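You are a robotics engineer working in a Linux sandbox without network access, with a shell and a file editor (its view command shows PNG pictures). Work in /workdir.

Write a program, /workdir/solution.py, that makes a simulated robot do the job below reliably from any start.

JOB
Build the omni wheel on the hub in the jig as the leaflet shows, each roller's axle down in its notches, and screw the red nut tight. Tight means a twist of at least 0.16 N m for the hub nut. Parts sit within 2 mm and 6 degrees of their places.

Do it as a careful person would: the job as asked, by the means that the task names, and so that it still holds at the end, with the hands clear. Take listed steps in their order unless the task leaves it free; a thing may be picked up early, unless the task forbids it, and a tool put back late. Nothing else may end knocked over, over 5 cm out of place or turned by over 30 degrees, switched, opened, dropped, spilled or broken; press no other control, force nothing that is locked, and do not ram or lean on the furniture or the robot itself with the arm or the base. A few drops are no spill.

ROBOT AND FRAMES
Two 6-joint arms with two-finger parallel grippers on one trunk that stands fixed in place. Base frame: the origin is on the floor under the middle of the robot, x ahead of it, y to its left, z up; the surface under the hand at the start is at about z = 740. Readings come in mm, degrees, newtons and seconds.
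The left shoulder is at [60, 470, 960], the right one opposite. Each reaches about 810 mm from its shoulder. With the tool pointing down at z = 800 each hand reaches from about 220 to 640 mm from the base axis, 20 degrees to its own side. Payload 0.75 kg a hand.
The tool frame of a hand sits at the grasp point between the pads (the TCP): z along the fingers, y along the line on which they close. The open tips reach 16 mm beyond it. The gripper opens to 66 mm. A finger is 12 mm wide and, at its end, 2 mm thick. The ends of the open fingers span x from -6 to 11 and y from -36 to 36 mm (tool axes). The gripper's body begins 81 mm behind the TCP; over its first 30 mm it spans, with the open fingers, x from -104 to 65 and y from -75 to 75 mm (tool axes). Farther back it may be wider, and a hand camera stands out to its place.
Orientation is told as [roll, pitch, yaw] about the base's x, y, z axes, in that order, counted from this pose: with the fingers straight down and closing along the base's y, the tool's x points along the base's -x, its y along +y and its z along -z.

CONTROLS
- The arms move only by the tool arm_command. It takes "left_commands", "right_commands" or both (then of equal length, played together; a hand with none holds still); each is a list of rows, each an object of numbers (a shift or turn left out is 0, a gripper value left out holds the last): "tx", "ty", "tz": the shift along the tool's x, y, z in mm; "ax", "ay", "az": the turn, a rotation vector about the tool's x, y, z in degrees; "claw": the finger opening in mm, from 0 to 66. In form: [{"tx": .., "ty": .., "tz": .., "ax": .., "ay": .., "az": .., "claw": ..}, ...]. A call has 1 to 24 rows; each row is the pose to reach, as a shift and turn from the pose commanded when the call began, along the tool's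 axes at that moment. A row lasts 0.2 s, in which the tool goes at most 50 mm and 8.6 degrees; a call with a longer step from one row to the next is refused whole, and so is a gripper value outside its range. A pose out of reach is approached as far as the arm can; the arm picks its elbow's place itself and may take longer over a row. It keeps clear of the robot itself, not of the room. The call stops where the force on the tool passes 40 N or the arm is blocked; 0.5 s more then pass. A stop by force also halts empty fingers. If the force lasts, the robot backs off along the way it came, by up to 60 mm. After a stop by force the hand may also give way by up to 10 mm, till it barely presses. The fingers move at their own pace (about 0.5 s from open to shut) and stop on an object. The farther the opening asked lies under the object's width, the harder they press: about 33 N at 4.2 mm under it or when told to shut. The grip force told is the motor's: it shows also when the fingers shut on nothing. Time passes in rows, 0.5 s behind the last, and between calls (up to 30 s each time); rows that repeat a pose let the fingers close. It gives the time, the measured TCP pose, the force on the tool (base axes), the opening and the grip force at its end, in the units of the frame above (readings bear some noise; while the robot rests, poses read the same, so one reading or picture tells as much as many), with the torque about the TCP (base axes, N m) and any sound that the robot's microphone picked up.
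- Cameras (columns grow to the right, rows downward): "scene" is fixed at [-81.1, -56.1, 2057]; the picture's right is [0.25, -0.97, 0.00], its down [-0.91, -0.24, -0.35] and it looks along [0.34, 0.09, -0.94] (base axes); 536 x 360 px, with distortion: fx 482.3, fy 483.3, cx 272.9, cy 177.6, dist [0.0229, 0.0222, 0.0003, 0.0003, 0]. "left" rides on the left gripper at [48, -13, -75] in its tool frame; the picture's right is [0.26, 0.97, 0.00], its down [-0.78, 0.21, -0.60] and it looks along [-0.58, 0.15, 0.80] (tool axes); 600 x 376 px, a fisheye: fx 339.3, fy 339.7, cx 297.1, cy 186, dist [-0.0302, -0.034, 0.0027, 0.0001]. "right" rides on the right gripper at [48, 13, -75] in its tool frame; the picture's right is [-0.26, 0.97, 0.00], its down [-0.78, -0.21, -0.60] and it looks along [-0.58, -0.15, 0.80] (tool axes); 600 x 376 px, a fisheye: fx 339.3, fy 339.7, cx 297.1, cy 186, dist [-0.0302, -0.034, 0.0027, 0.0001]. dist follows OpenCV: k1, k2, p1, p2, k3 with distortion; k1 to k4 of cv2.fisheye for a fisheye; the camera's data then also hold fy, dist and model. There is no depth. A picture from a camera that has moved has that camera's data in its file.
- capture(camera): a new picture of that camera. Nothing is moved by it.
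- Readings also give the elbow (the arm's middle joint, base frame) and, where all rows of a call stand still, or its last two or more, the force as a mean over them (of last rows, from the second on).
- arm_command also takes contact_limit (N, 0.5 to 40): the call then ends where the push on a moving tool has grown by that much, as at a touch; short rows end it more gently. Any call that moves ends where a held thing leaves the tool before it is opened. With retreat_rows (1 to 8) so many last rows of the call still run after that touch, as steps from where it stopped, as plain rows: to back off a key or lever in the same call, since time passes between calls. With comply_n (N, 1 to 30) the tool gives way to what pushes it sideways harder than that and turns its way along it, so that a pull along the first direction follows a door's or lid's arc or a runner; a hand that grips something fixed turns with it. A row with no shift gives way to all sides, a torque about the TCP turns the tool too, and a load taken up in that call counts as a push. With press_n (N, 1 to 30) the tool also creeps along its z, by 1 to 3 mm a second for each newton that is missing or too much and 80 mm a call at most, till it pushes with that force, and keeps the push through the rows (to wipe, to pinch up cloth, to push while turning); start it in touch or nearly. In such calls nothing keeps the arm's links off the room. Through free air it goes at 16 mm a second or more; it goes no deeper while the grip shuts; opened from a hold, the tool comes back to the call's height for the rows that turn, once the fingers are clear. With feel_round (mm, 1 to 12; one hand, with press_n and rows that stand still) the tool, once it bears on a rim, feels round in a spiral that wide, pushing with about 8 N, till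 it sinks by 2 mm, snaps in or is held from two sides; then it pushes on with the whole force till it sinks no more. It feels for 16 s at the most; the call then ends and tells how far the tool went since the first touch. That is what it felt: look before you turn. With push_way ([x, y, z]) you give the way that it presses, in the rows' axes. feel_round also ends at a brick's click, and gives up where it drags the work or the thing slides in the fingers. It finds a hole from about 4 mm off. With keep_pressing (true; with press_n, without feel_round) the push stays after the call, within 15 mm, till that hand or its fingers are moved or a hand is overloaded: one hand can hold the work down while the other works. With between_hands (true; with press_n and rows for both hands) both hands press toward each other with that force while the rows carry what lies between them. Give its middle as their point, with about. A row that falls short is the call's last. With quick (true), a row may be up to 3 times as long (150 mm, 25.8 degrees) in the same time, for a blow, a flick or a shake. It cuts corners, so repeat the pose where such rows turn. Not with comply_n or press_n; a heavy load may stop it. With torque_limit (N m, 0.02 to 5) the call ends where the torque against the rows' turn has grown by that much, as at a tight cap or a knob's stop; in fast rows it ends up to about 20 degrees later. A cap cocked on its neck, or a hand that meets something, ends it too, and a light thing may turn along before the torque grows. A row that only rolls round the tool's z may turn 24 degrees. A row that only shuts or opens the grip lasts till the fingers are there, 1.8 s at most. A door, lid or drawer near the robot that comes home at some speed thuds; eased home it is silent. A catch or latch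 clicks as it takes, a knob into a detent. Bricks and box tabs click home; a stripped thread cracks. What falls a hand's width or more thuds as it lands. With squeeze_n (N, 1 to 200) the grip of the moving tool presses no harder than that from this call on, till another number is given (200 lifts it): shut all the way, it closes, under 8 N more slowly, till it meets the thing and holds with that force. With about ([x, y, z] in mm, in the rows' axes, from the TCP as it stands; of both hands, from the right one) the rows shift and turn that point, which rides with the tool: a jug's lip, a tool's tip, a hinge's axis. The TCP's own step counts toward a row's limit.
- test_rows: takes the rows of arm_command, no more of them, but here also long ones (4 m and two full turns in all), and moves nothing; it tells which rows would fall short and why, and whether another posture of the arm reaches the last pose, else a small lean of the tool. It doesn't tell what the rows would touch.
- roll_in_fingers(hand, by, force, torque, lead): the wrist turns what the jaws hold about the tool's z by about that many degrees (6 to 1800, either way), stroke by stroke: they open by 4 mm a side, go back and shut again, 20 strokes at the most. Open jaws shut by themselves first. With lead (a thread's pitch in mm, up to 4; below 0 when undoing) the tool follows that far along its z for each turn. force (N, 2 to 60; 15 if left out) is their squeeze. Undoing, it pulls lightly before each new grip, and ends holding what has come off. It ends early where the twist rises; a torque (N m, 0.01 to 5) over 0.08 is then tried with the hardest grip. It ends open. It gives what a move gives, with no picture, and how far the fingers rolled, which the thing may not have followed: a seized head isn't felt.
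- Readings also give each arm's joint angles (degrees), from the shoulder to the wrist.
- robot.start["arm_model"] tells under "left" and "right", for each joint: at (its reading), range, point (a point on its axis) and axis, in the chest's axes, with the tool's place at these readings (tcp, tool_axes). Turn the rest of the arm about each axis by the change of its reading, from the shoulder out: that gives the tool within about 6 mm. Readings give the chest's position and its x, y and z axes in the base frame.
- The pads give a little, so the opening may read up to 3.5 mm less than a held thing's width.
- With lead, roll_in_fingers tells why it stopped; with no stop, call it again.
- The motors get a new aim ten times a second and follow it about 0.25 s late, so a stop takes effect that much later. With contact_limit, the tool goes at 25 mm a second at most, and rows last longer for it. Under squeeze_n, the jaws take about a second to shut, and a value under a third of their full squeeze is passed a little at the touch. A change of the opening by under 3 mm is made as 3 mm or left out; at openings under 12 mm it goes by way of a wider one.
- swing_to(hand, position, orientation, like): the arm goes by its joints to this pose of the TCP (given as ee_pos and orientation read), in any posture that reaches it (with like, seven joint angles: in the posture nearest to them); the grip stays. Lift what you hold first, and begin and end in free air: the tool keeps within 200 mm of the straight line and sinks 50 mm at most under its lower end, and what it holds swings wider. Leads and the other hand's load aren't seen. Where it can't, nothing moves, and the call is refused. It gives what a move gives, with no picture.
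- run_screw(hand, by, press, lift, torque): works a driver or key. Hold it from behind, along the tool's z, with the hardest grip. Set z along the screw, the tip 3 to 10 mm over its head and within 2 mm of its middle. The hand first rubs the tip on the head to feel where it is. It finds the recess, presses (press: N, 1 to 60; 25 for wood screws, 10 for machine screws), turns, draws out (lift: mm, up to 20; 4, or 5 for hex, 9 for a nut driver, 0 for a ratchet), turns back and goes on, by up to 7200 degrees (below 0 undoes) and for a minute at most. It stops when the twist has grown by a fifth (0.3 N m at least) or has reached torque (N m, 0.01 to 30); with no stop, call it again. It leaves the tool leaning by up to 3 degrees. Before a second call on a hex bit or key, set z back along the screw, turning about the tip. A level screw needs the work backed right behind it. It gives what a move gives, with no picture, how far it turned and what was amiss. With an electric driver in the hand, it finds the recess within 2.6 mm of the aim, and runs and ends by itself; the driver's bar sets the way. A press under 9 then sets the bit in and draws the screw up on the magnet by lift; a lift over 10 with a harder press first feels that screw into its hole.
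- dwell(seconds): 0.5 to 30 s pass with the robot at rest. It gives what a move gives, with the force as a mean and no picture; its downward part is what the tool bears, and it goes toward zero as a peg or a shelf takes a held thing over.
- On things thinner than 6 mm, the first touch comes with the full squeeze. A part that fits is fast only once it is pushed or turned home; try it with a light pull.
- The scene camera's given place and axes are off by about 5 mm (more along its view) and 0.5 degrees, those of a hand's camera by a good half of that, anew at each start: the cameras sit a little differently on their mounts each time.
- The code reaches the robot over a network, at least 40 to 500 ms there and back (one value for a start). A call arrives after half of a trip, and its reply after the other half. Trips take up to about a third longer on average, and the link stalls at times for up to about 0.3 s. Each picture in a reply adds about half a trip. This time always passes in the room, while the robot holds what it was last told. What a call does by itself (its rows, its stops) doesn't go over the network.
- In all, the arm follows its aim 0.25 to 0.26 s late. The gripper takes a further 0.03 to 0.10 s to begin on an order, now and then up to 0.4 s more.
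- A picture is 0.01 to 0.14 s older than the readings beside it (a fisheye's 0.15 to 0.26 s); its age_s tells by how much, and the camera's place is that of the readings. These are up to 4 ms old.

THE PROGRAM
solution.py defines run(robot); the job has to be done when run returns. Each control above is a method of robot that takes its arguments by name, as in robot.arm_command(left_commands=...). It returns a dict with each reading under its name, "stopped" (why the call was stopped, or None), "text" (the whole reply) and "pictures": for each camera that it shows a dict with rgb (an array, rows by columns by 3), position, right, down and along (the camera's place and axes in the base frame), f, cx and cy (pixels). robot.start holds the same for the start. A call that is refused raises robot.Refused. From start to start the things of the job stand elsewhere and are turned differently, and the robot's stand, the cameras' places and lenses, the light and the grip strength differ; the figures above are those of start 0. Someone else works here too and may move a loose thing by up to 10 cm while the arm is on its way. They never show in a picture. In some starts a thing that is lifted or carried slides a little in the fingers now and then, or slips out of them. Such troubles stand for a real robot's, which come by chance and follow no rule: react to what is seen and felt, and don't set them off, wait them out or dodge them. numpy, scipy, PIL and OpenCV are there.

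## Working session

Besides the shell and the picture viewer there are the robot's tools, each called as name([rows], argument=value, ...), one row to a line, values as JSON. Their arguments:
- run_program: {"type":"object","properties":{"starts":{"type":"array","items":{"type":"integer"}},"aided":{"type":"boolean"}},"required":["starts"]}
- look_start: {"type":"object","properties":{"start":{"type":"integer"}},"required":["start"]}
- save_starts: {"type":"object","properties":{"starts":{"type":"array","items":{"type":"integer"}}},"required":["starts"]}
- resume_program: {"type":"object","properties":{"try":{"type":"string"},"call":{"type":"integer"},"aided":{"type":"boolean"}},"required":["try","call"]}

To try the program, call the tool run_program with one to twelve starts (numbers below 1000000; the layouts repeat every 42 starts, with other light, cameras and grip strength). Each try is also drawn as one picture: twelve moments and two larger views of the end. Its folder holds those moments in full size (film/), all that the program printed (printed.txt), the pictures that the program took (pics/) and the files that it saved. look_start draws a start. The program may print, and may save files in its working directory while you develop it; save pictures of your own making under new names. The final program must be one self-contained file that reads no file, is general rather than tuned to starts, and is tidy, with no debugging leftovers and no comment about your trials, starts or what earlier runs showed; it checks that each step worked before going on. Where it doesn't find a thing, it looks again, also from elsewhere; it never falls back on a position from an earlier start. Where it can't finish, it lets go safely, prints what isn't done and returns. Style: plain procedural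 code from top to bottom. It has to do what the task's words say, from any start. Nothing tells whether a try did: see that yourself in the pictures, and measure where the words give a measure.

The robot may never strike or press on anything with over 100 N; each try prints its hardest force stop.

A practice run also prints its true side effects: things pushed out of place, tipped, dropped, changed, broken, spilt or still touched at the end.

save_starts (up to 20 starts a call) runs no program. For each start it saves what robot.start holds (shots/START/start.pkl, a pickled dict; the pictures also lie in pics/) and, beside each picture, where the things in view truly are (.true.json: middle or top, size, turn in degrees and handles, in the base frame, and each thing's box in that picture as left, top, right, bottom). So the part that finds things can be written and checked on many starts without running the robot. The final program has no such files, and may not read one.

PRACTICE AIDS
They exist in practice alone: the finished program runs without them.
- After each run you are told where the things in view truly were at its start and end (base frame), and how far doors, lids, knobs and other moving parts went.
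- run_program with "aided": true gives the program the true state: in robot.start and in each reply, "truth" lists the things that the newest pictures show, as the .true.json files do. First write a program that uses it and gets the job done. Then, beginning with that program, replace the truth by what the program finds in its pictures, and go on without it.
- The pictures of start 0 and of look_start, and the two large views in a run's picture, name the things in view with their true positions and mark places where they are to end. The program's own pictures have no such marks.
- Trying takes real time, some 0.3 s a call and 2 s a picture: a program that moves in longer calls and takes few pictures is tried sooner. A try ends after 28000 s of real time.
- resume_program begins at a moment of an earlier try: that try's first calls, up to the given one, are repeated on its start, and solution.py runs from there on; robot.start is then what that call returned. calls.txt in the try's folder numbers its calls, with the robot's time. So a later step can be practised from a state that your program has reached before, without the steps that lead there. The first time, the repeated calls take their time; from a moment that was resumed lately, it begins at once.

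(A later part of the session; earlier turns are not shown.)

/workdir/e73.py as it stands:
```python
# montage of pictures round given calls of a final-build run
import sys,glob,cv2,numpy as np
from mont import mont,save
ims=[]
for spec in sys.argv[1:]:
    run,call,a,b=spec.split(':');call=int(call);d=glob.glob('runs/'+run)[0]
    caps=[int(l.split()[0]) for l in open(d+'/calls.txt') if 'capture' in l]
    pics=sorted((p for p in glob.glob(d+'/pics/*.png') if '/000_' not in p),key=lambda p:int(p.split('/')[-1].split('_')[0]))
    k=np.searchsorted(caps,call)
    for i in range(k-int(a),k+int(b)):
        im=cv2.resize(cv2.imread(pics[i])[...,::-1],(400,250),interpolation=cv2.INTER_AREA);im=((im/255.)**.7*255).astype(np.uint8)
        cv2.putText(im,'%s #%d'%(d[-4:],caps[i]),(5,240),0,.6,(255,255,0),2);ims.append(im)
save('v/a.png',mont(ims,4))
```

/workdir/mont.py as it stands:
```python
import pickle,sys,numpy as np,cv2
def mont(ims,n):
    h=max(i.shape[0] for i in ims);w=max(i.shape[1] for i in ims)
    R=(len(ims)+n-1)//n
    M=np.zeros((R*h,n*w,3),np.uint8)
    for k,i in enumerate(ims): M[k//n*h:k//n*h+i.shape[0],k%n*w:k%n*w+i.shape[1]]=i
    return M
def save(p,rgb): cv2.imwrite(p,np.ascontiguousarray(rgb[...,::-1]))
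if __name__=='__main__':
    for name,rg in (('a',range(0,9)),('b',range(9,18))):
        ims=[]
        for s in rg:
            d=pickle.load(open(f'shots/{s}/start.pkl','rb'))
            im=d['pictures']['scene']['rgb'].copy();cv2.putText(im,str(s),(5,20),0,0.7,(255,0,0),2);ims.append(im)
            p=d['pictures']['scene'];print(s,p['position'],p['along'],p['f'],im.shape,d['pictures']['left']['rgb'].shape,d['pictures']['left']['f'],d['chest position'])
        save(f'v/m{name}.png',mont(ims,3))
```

View /workdir/v/stops055.png

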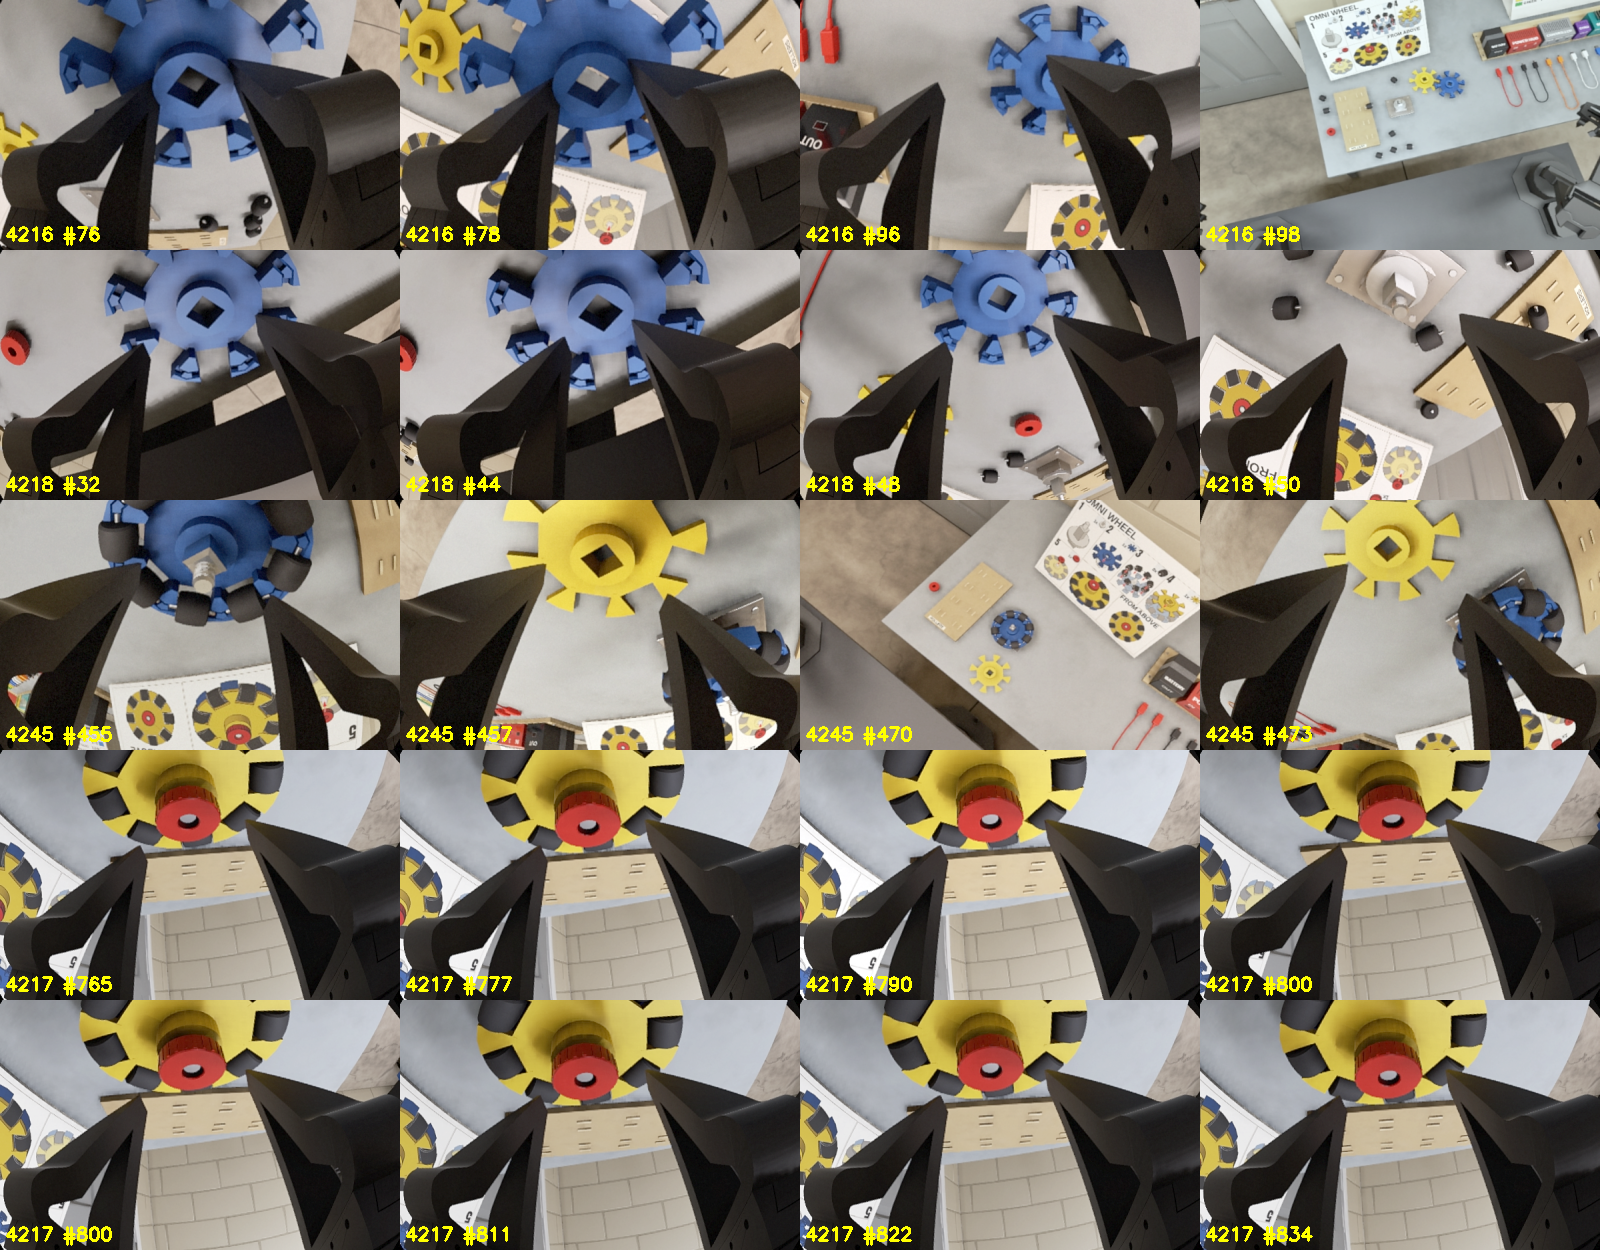

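View /workdir/v/end055.png

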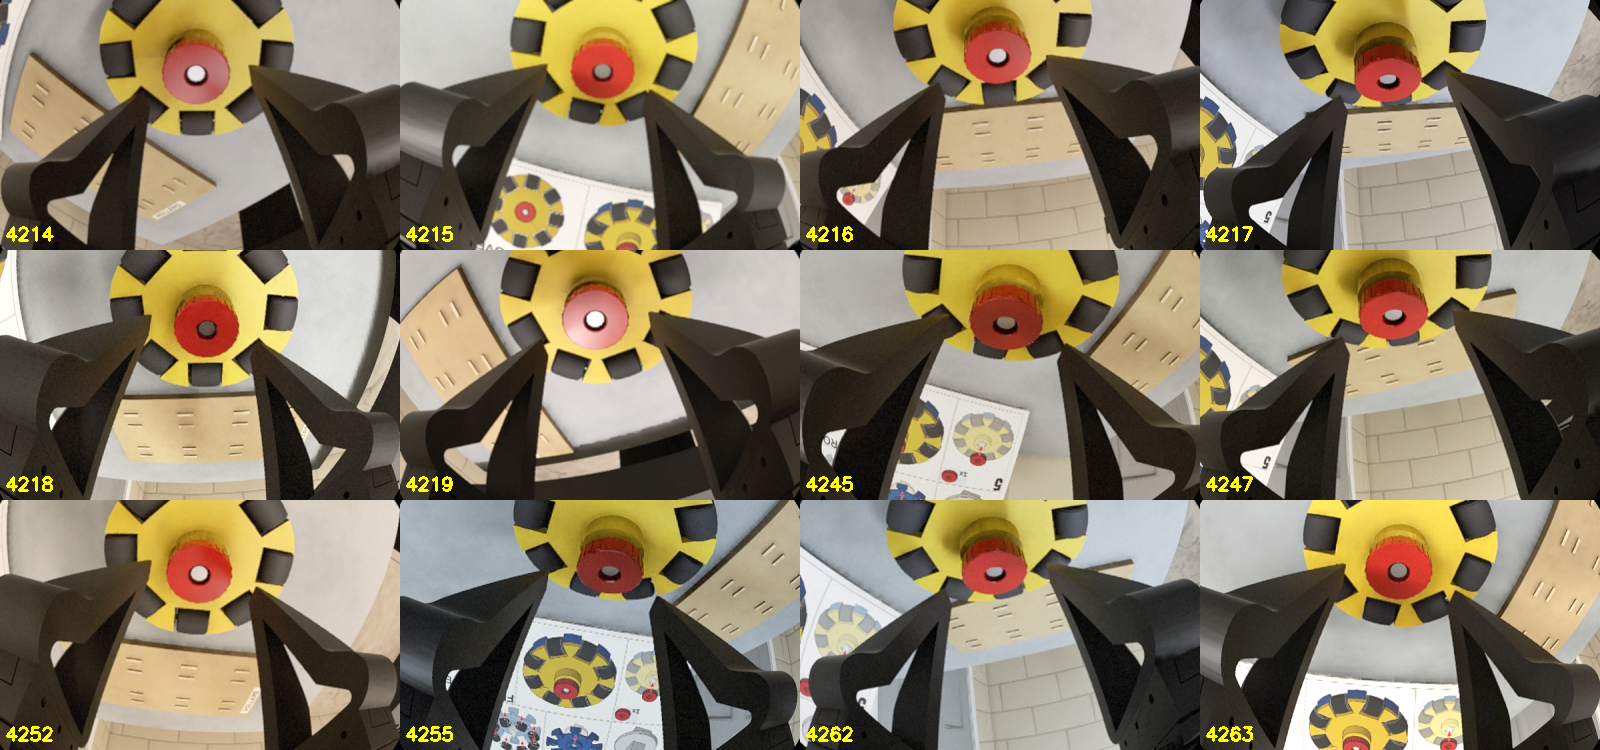

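```bash
cd /workdir && grep -n "swing_to" -B14 -A6 solution.py | sed -n 1,90p; sed -n 30,50p runs/055_start4218/calls.txt | tr '\n' ';'; echo; sed -n 455,472p runs/055_start4245/calls.txt | tr '\n' ';'; echo; sed -n 76,98p runs/055_start4216/calls.txt | tr '\n' ';'; echo; cmp solution.py runs/055_start4263/solution.py && echo "same as run"; python3 unused.py; grep -nE "open\(|pickle|imwrite|imread|truth|np\.load|np\.save|TODO|debug|start [0-9]|trial" solution.py; grep -n "print(" solution.py; grep -n "^import\|^from" solution.py; grep -n "def turn_nut" -A26 solution.py
```

```text
719-        arm.opening, arm.force = reply[hand + "_gripper_width"], np.array(reply[hand + "_force"])
720-    return reply
721-
722-
723-def with_sag(hand, joints, rising):
724-    """The aim at which the soft arm comes to these joints; its shoulder lags most while it rises."""
725-    reach = norm((tool_at(hand, joints)[:3, 3] - SHOULDERS[hand])[:2])
726-    shoulder = 0.15 + 0.0035 * reach if rising else 0.0006 * reach
727-    return tool_at(hand, joints - np.array([0, shoulder, 0.5, 0, 0, 0]))
728-
729-
730-def swing(hand, aim):
731-    """Moves by the joints in free air; this also fixes the aim that later rows count from."""
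732-    angles = Rotation.from_matrix(aim[:3, :3] @ FINGERS_DOWN).as_euler("xyz", degrees=True)
733:    note_readings(job.robot.swing_to(hand=hand, position=aim[:3, 3].tolist(), orientation=angles.tolist()))
734-    job.arms[hand].aim = aim
735-
736-
737-def stay(hand):
738-    """Sets the aim to where the arm is, which lets go of any push; close to the trunk, the hand backs off first."""
739-    arm = job.arms[hand]
30 80.7 s arm_command;31 81.7 s arm_command;32 82.0 s capture;33 83.2 s arm_command;34 84.2 s arm_command;35 85.2 s arm_command;36 86.2 s arm_command;37 87.2 s arm_command;38 88.1 s arm_command;39 89.1 s arm_command;40 90.1 s arm_command;41 91.0 s arm_command;42 93.5 s arm_command;43 95.3 s arm_command;44 95.6 s capture;45 97.6 s arm_command;46 98.6 s swing_to;47 103.3 s arm_command;48 103.6 s capture;49 109.2 s arm_command;50 109.4 s capture;
455 589.2 s capture;456 591.8 s arm_command;457 592.0 s capture;458 593.1 s arm_command;459 593.9 s arm_command;460 594.7 s arm_command;461 595.6 s arm_command;462 596.4 s arm_command;463 597.2 s arm_command;464 598.0 s arm_command;465 599.7 s arm_command;466 602.2 s arm_command;467 603.0 s swing_to;468 608.6 s arm_command;469 611.7 s arm_command;470 611.8 s capture;471 618.6 s arm_command;472 621.6 s arm_command;
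76 163.7 s capture;77 167.8 s arm_command;78 168.0 s capture;79 169.2 s arm_command;80 170.1 s arm_command;81 171.0 s arm_command;82 172.0 s arm_command;83 173.0 s arm_command;84 173.9 s arm_command;85 174.8 s arm_command;86 175.8 s arm_command;87 176.7 s arm_command;88 177.7 s arm_command;89 178.6 s arm_command;90 179.6 s arm_command;91 180.5 s arm_command;92 182.2 s arm_command;93 186.4 s arm_command;94 187.4 s swing_to;95 189.2 s arm_command;96 189.4 s capture;97 205.6 s arm_command;98 205.9 s capture;
same as run
long [] 1881
['job = SimpleNamespace()  # all that is known about the robot and the table during a run', "# The origin of the hub, a plate or the nut is the middle of its underside; a plate's x points", '# through a pocket. The origin of a roller is its middle, and its y is the axle.', 'SEAT = (50.0, 0.0, 11.5)  # the middle of a roller whose axle is down in the notches', '(2.5, 11.8), (5, 11.65), (7.5, 11.4), (9.85, 11.05), (10.6, 10.25)])  # (y, radius)', 'RED, YELLOW, BLUE = [0, 1], [1, 2], [2, 0]  # a strong and a weak colour channel of each paint', "TIP = 15.3  # the finger tips along the tool's z", "TIPS = np.array([3.3, 0.0, TIP])  # the point midway between them, in the tool's axes", 'TIPS_DOWN = spin("y", 180) @ shift(-TIPS)  # the tool pointing down with that point at the origin', 'FLANKS = SimpleNamespace(**{**vars(ROLLER), "edges": lambda eye: barrel_outline(eye, ends=False)})  # of a seated roller', 'if model.lift and guess[2, 3] < TABLE + FLANGE_TOP:  # the underside of a roller merges with its shadow', '# Each arm has three poses: its aim (what the motors are told), its reading, and its true pose,', "# which is the reading corrected by what the hand's camera last saw of the hub or the wheel.", 'FOLDED = (-25, 120, 0, 85, 0)  # the joints of a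 parked arm, from the shoulder on', 'TRUNK = [prism(oblong(300, 700) - (112, 0), TABLE, 838)]  # the slab that carries the arms, with a margin', 'SPARES = np.array([18.0, 12.0, 6.0])  # how much wider than a part the fingers may open,', 'SPARE_COSTS = np.array([0.0, 0.7, 3.0])  # and what each choice costs', 'STROKE_STEP = 6  # degrees between the poses of a stroke that turns the nut', 'if other.model is thing.model and apart < 15:  # the neighbour was measured instead, so the two change places', 'if view and thing.model in PLATES:  # a plate may hide the wheel', 'TWIST = 0.24  # N m at which the nut counts as tight, with a good margin']
1874:        print("The wheel is built and its nut is tight.")
1876:        print("Stopped: %s. Not done: %s." % (trouble, ", ".join(name for name, _ in steps)))
1880:        print("The hands could not be cleared: %s." % refusal)
7:from types import SimpleNamespace
9:import cv2
10:import numpy as np
11:from numpy.linalg import inv, norm
12:from scipy.spatial import ConvexHull
13:from scipy.spatial.transform import Rotation
1663:def turn_nut(hand, stroke):
1664-    """Turns the nut along the stroke with the hardest grip; tells whether the twist stopped it."""
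1665-    set_claw(hand, 0, squeeze_n=200)
1666-    drops = 1 + PITCH * STROKE_STEP * np.arange(len(stroke)) / 360
1667-    follow(hand, (shift(-drops[:, None] * UP) @ stroke)[1:], torque_limit=TWIST)
1668-    return "torque" in job.arms[hand].stopped
1669-
1670-
1671-def release_nut(hand):
1672-    set_claw(hand, 50)
1673-    job.arms[hand].held = None
1674-    move_straight(hand, 20 * UP)
1675-
1676-
1677-def sight_nut(hand, nut, seat):
1678-    """Measures how high the nut stands on the stud; tells whether it is there."""
1679-    view = look(hand)
1680-    if not sight_wheel(hand, view, 12):
1681-        return False
1682-    seen = search(view, NUT, [nut.pose], grid([0], [0], spread(6, 1)), [], (0.3, 0.3, 5, 1, 1, 0.01), tries=1, blur=1.2)
1683-    if seen.share > 0.5 and norm((seen.pose - seat)[:2, 3]) < 1.5:
1684-        nut.pose = shift(UP * (seen.pose - seat)[2, 3]) @ seat
1685-        return True
1686-    return False
1687-
1688-
1689-def lower_nut(hand, seat, stud_top):
```

```bash
cd /workdir && cat > e91.py <<'E'
import sys,glob,cv2,numpy as np
from mont import mont,save
ims=[]
for run in sys.argv[1:]:
    d=glob.glob('runs/'+run)[0]
    caps=[l.split()[:2] for l in open(d+'/calls.txt') if 'capture' in l]
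    pics=sorted((p for p in glob.glob(d+'/pics/*.png') if '/000_' not in p),key=lambda p:int(p.split('/')[-1].split('_')[0]))
    sc=[i for i,p in enumerate(pics) if 'scene' in p]
    print(run,len(pics),len(caps),[caps[i] for i in sc])
E
python3 e91.py '055_start42*14' '055_start4215' '055_start4216' '055_start4217' '055_start4218' '055_start4219' '055_start4245' '055_start4247' '055_start4252' '055_start4255' '055_start4262' '055_start4263'; cat e51.py
```

```text
055_start42*14 130 130 [['7', '8.2'], ['22', '48.8']]
055_start4215 131 131 [['7', '7.9'], ['22', '49.5']]
055_start4216 158 158 [['7', '9.8'], ['22', '53.4'], ['98', '205.9']]
055_start4217 157 157 [['7', '9.8'], ['22', '53.4']]
055_start4218 139 139 [['7', '9.9'], ['22', '56.8']]
055_start4219 156 156 [['7', '10.2'], ['22', '57.8']]
055_start4245 161 161 [['7', '8.8'], ['22', '50.9'], ['470', '611.8']]
055_start4247 153 153 [['7', '9.9'], ['22', '55.7'], ['388', '561.8'], ['395', '589.8']]
055_start4252 128 128 [['7', '9.4'], ['22', '57.1'], ['30', '83.8']]
055_start4255 168 168 [['7', '8.7'], ['22', '50.8']]
055_start4262 212 212 [['7', '8.5'], ['22', '52.3'], ['218', '398.9'], ['497', '760.1'], ['573', '873.2']]
055_start4263 146 146 [['7', '8.5'], ['22', '53.8'], ['106', '163.2'], ['367', '404.4']]
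from dv import *
run=glob.glob('runs/'+sys.argv[1])[0];a,b=int(sys.argv[2]),int(sys.argv[3]);st=int(sys.argv[4]) if len(sys.argv)>4 else 1
ps=[p for p in sorted(glob.glob(run+'/pics/*.png'),key=lambda p:int(p.split('/')[-1].split('_')[0])) if a<=int(p.split('/')[-1].split('_')[0])<=b][::st]
ims=[]
for p in ps:
    im=cv2.resize(cv2.imread(p)[...,::-1],(400,250),interpolation=cv2.INTER_AREA);im=((im/255.)**.7*255).astype(np.uint8);cv2.putText(im,p.split('/')[-1],(5,15),0,.5,(255,255,0),1);ims.append(im)
save(sys.argv[5] if len(sys.argv)>5 else 'v/a.png',mont(ims,4))
```

```bash
cd /workdir && python3 e73.py '055_start4247:388:4:4' '055_start4262:218:4:4' '055_start4262:497:2:2' '055_start4262:573:2:2' '055_start4263:106:2:2' '055_start4263:367:2:2' && cp v/a.png v/surveys055.png
```

```text
(no output)
```

View /workdir/v/surveys055.png

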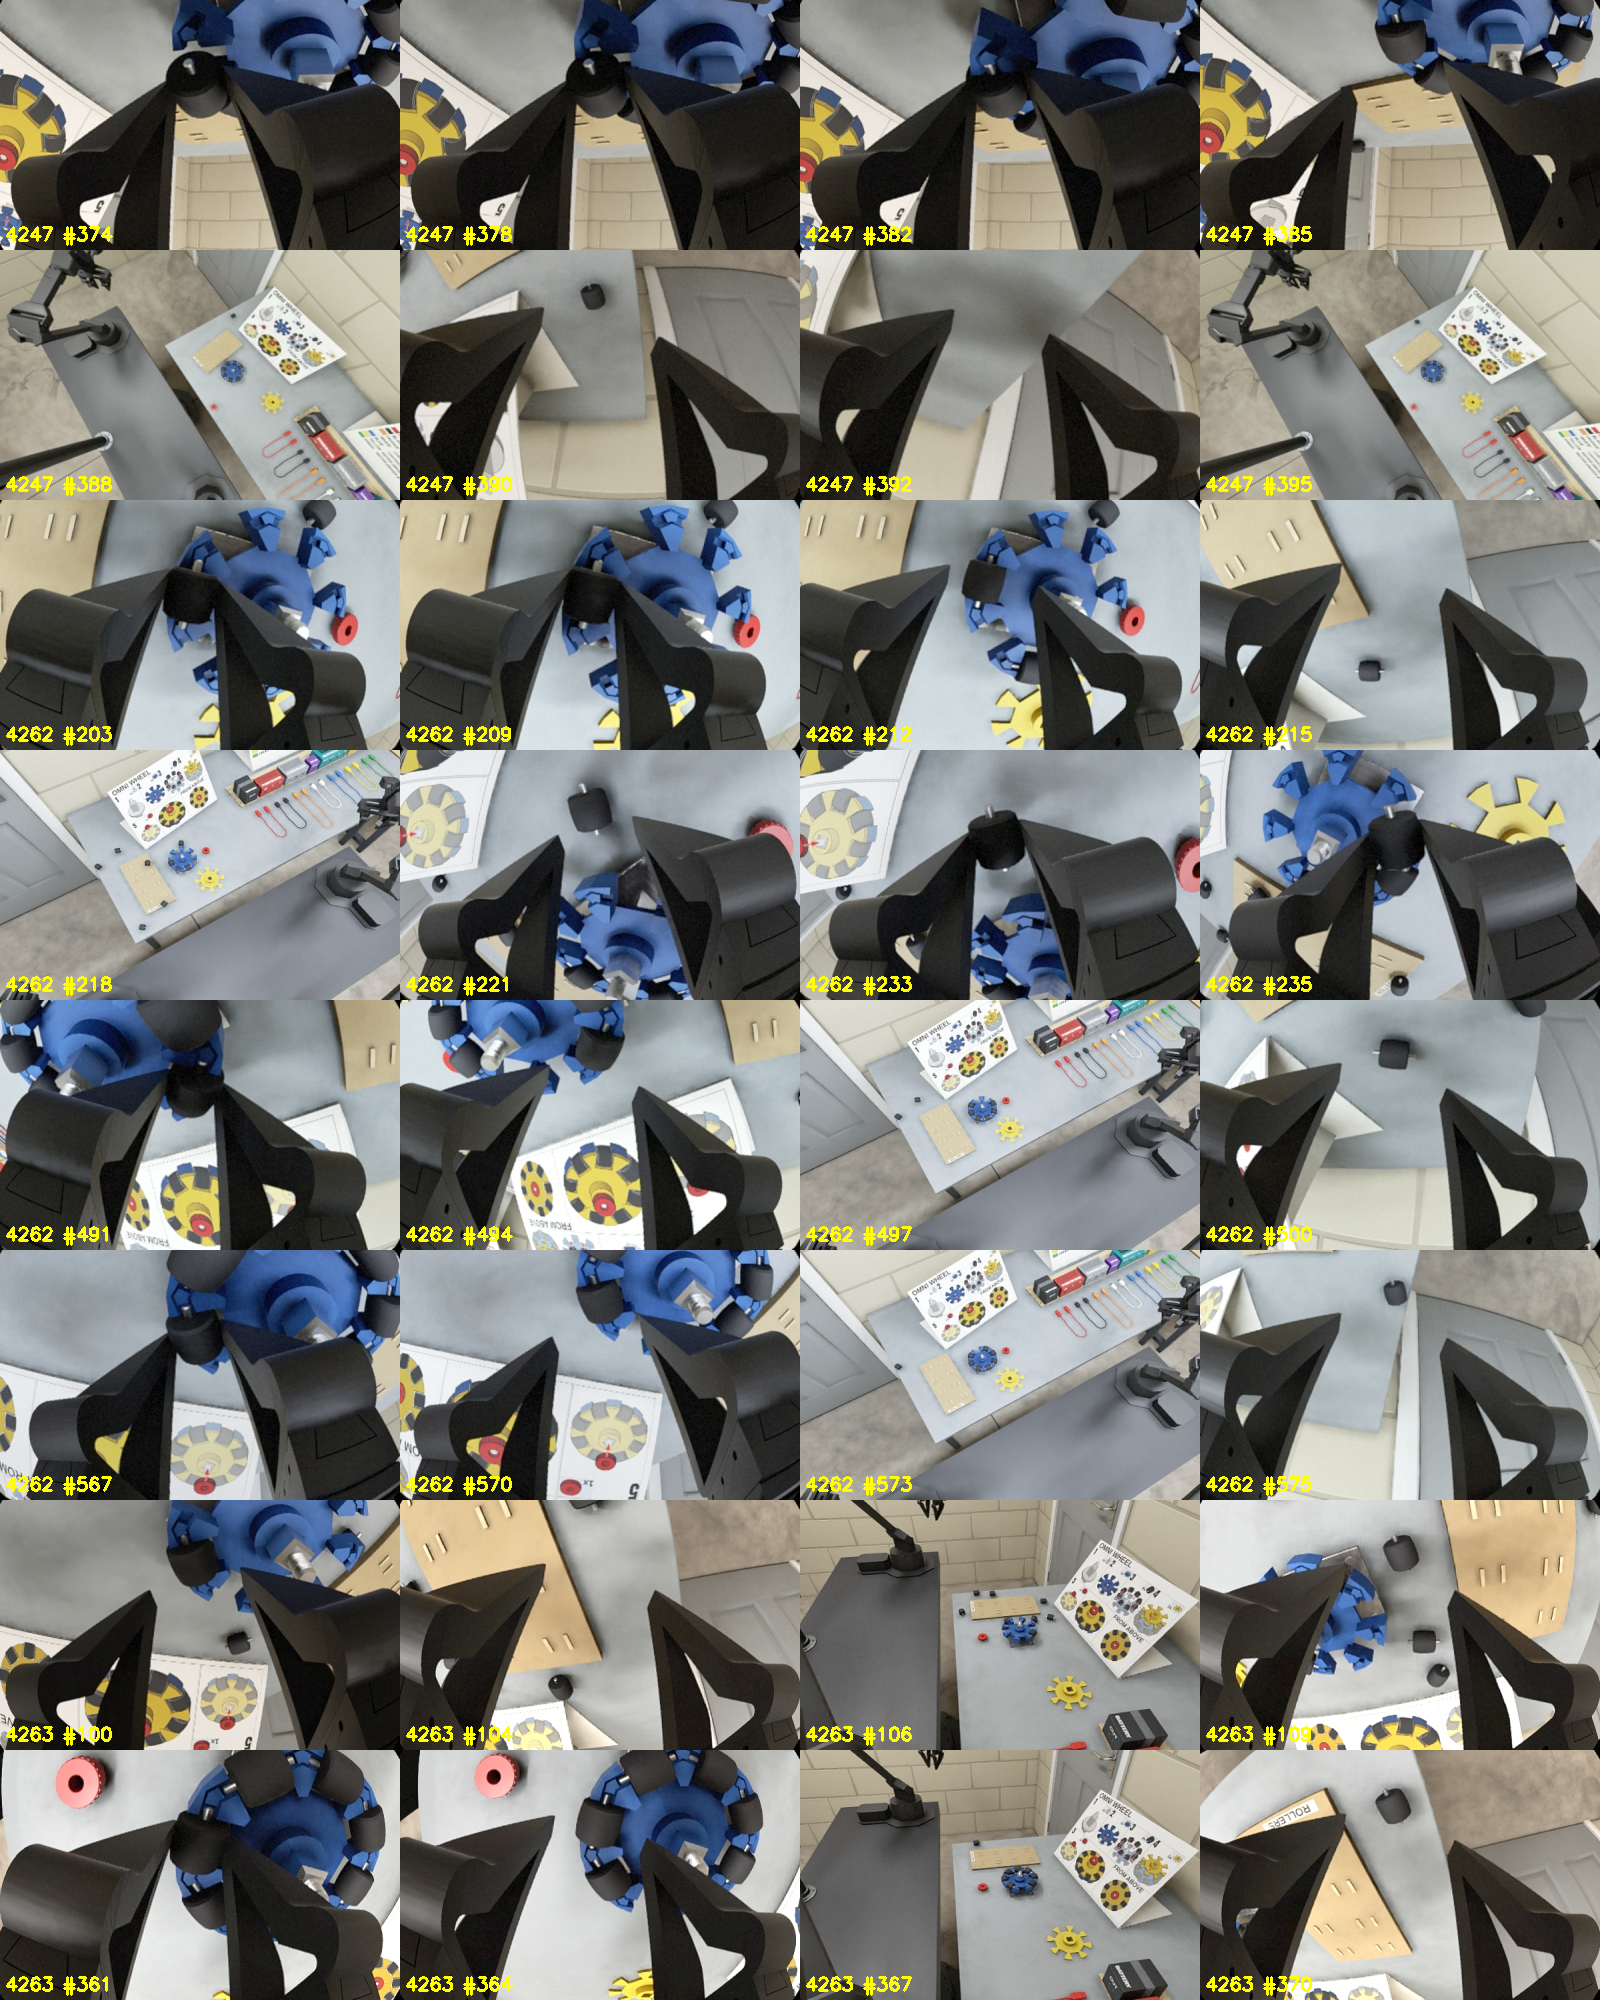

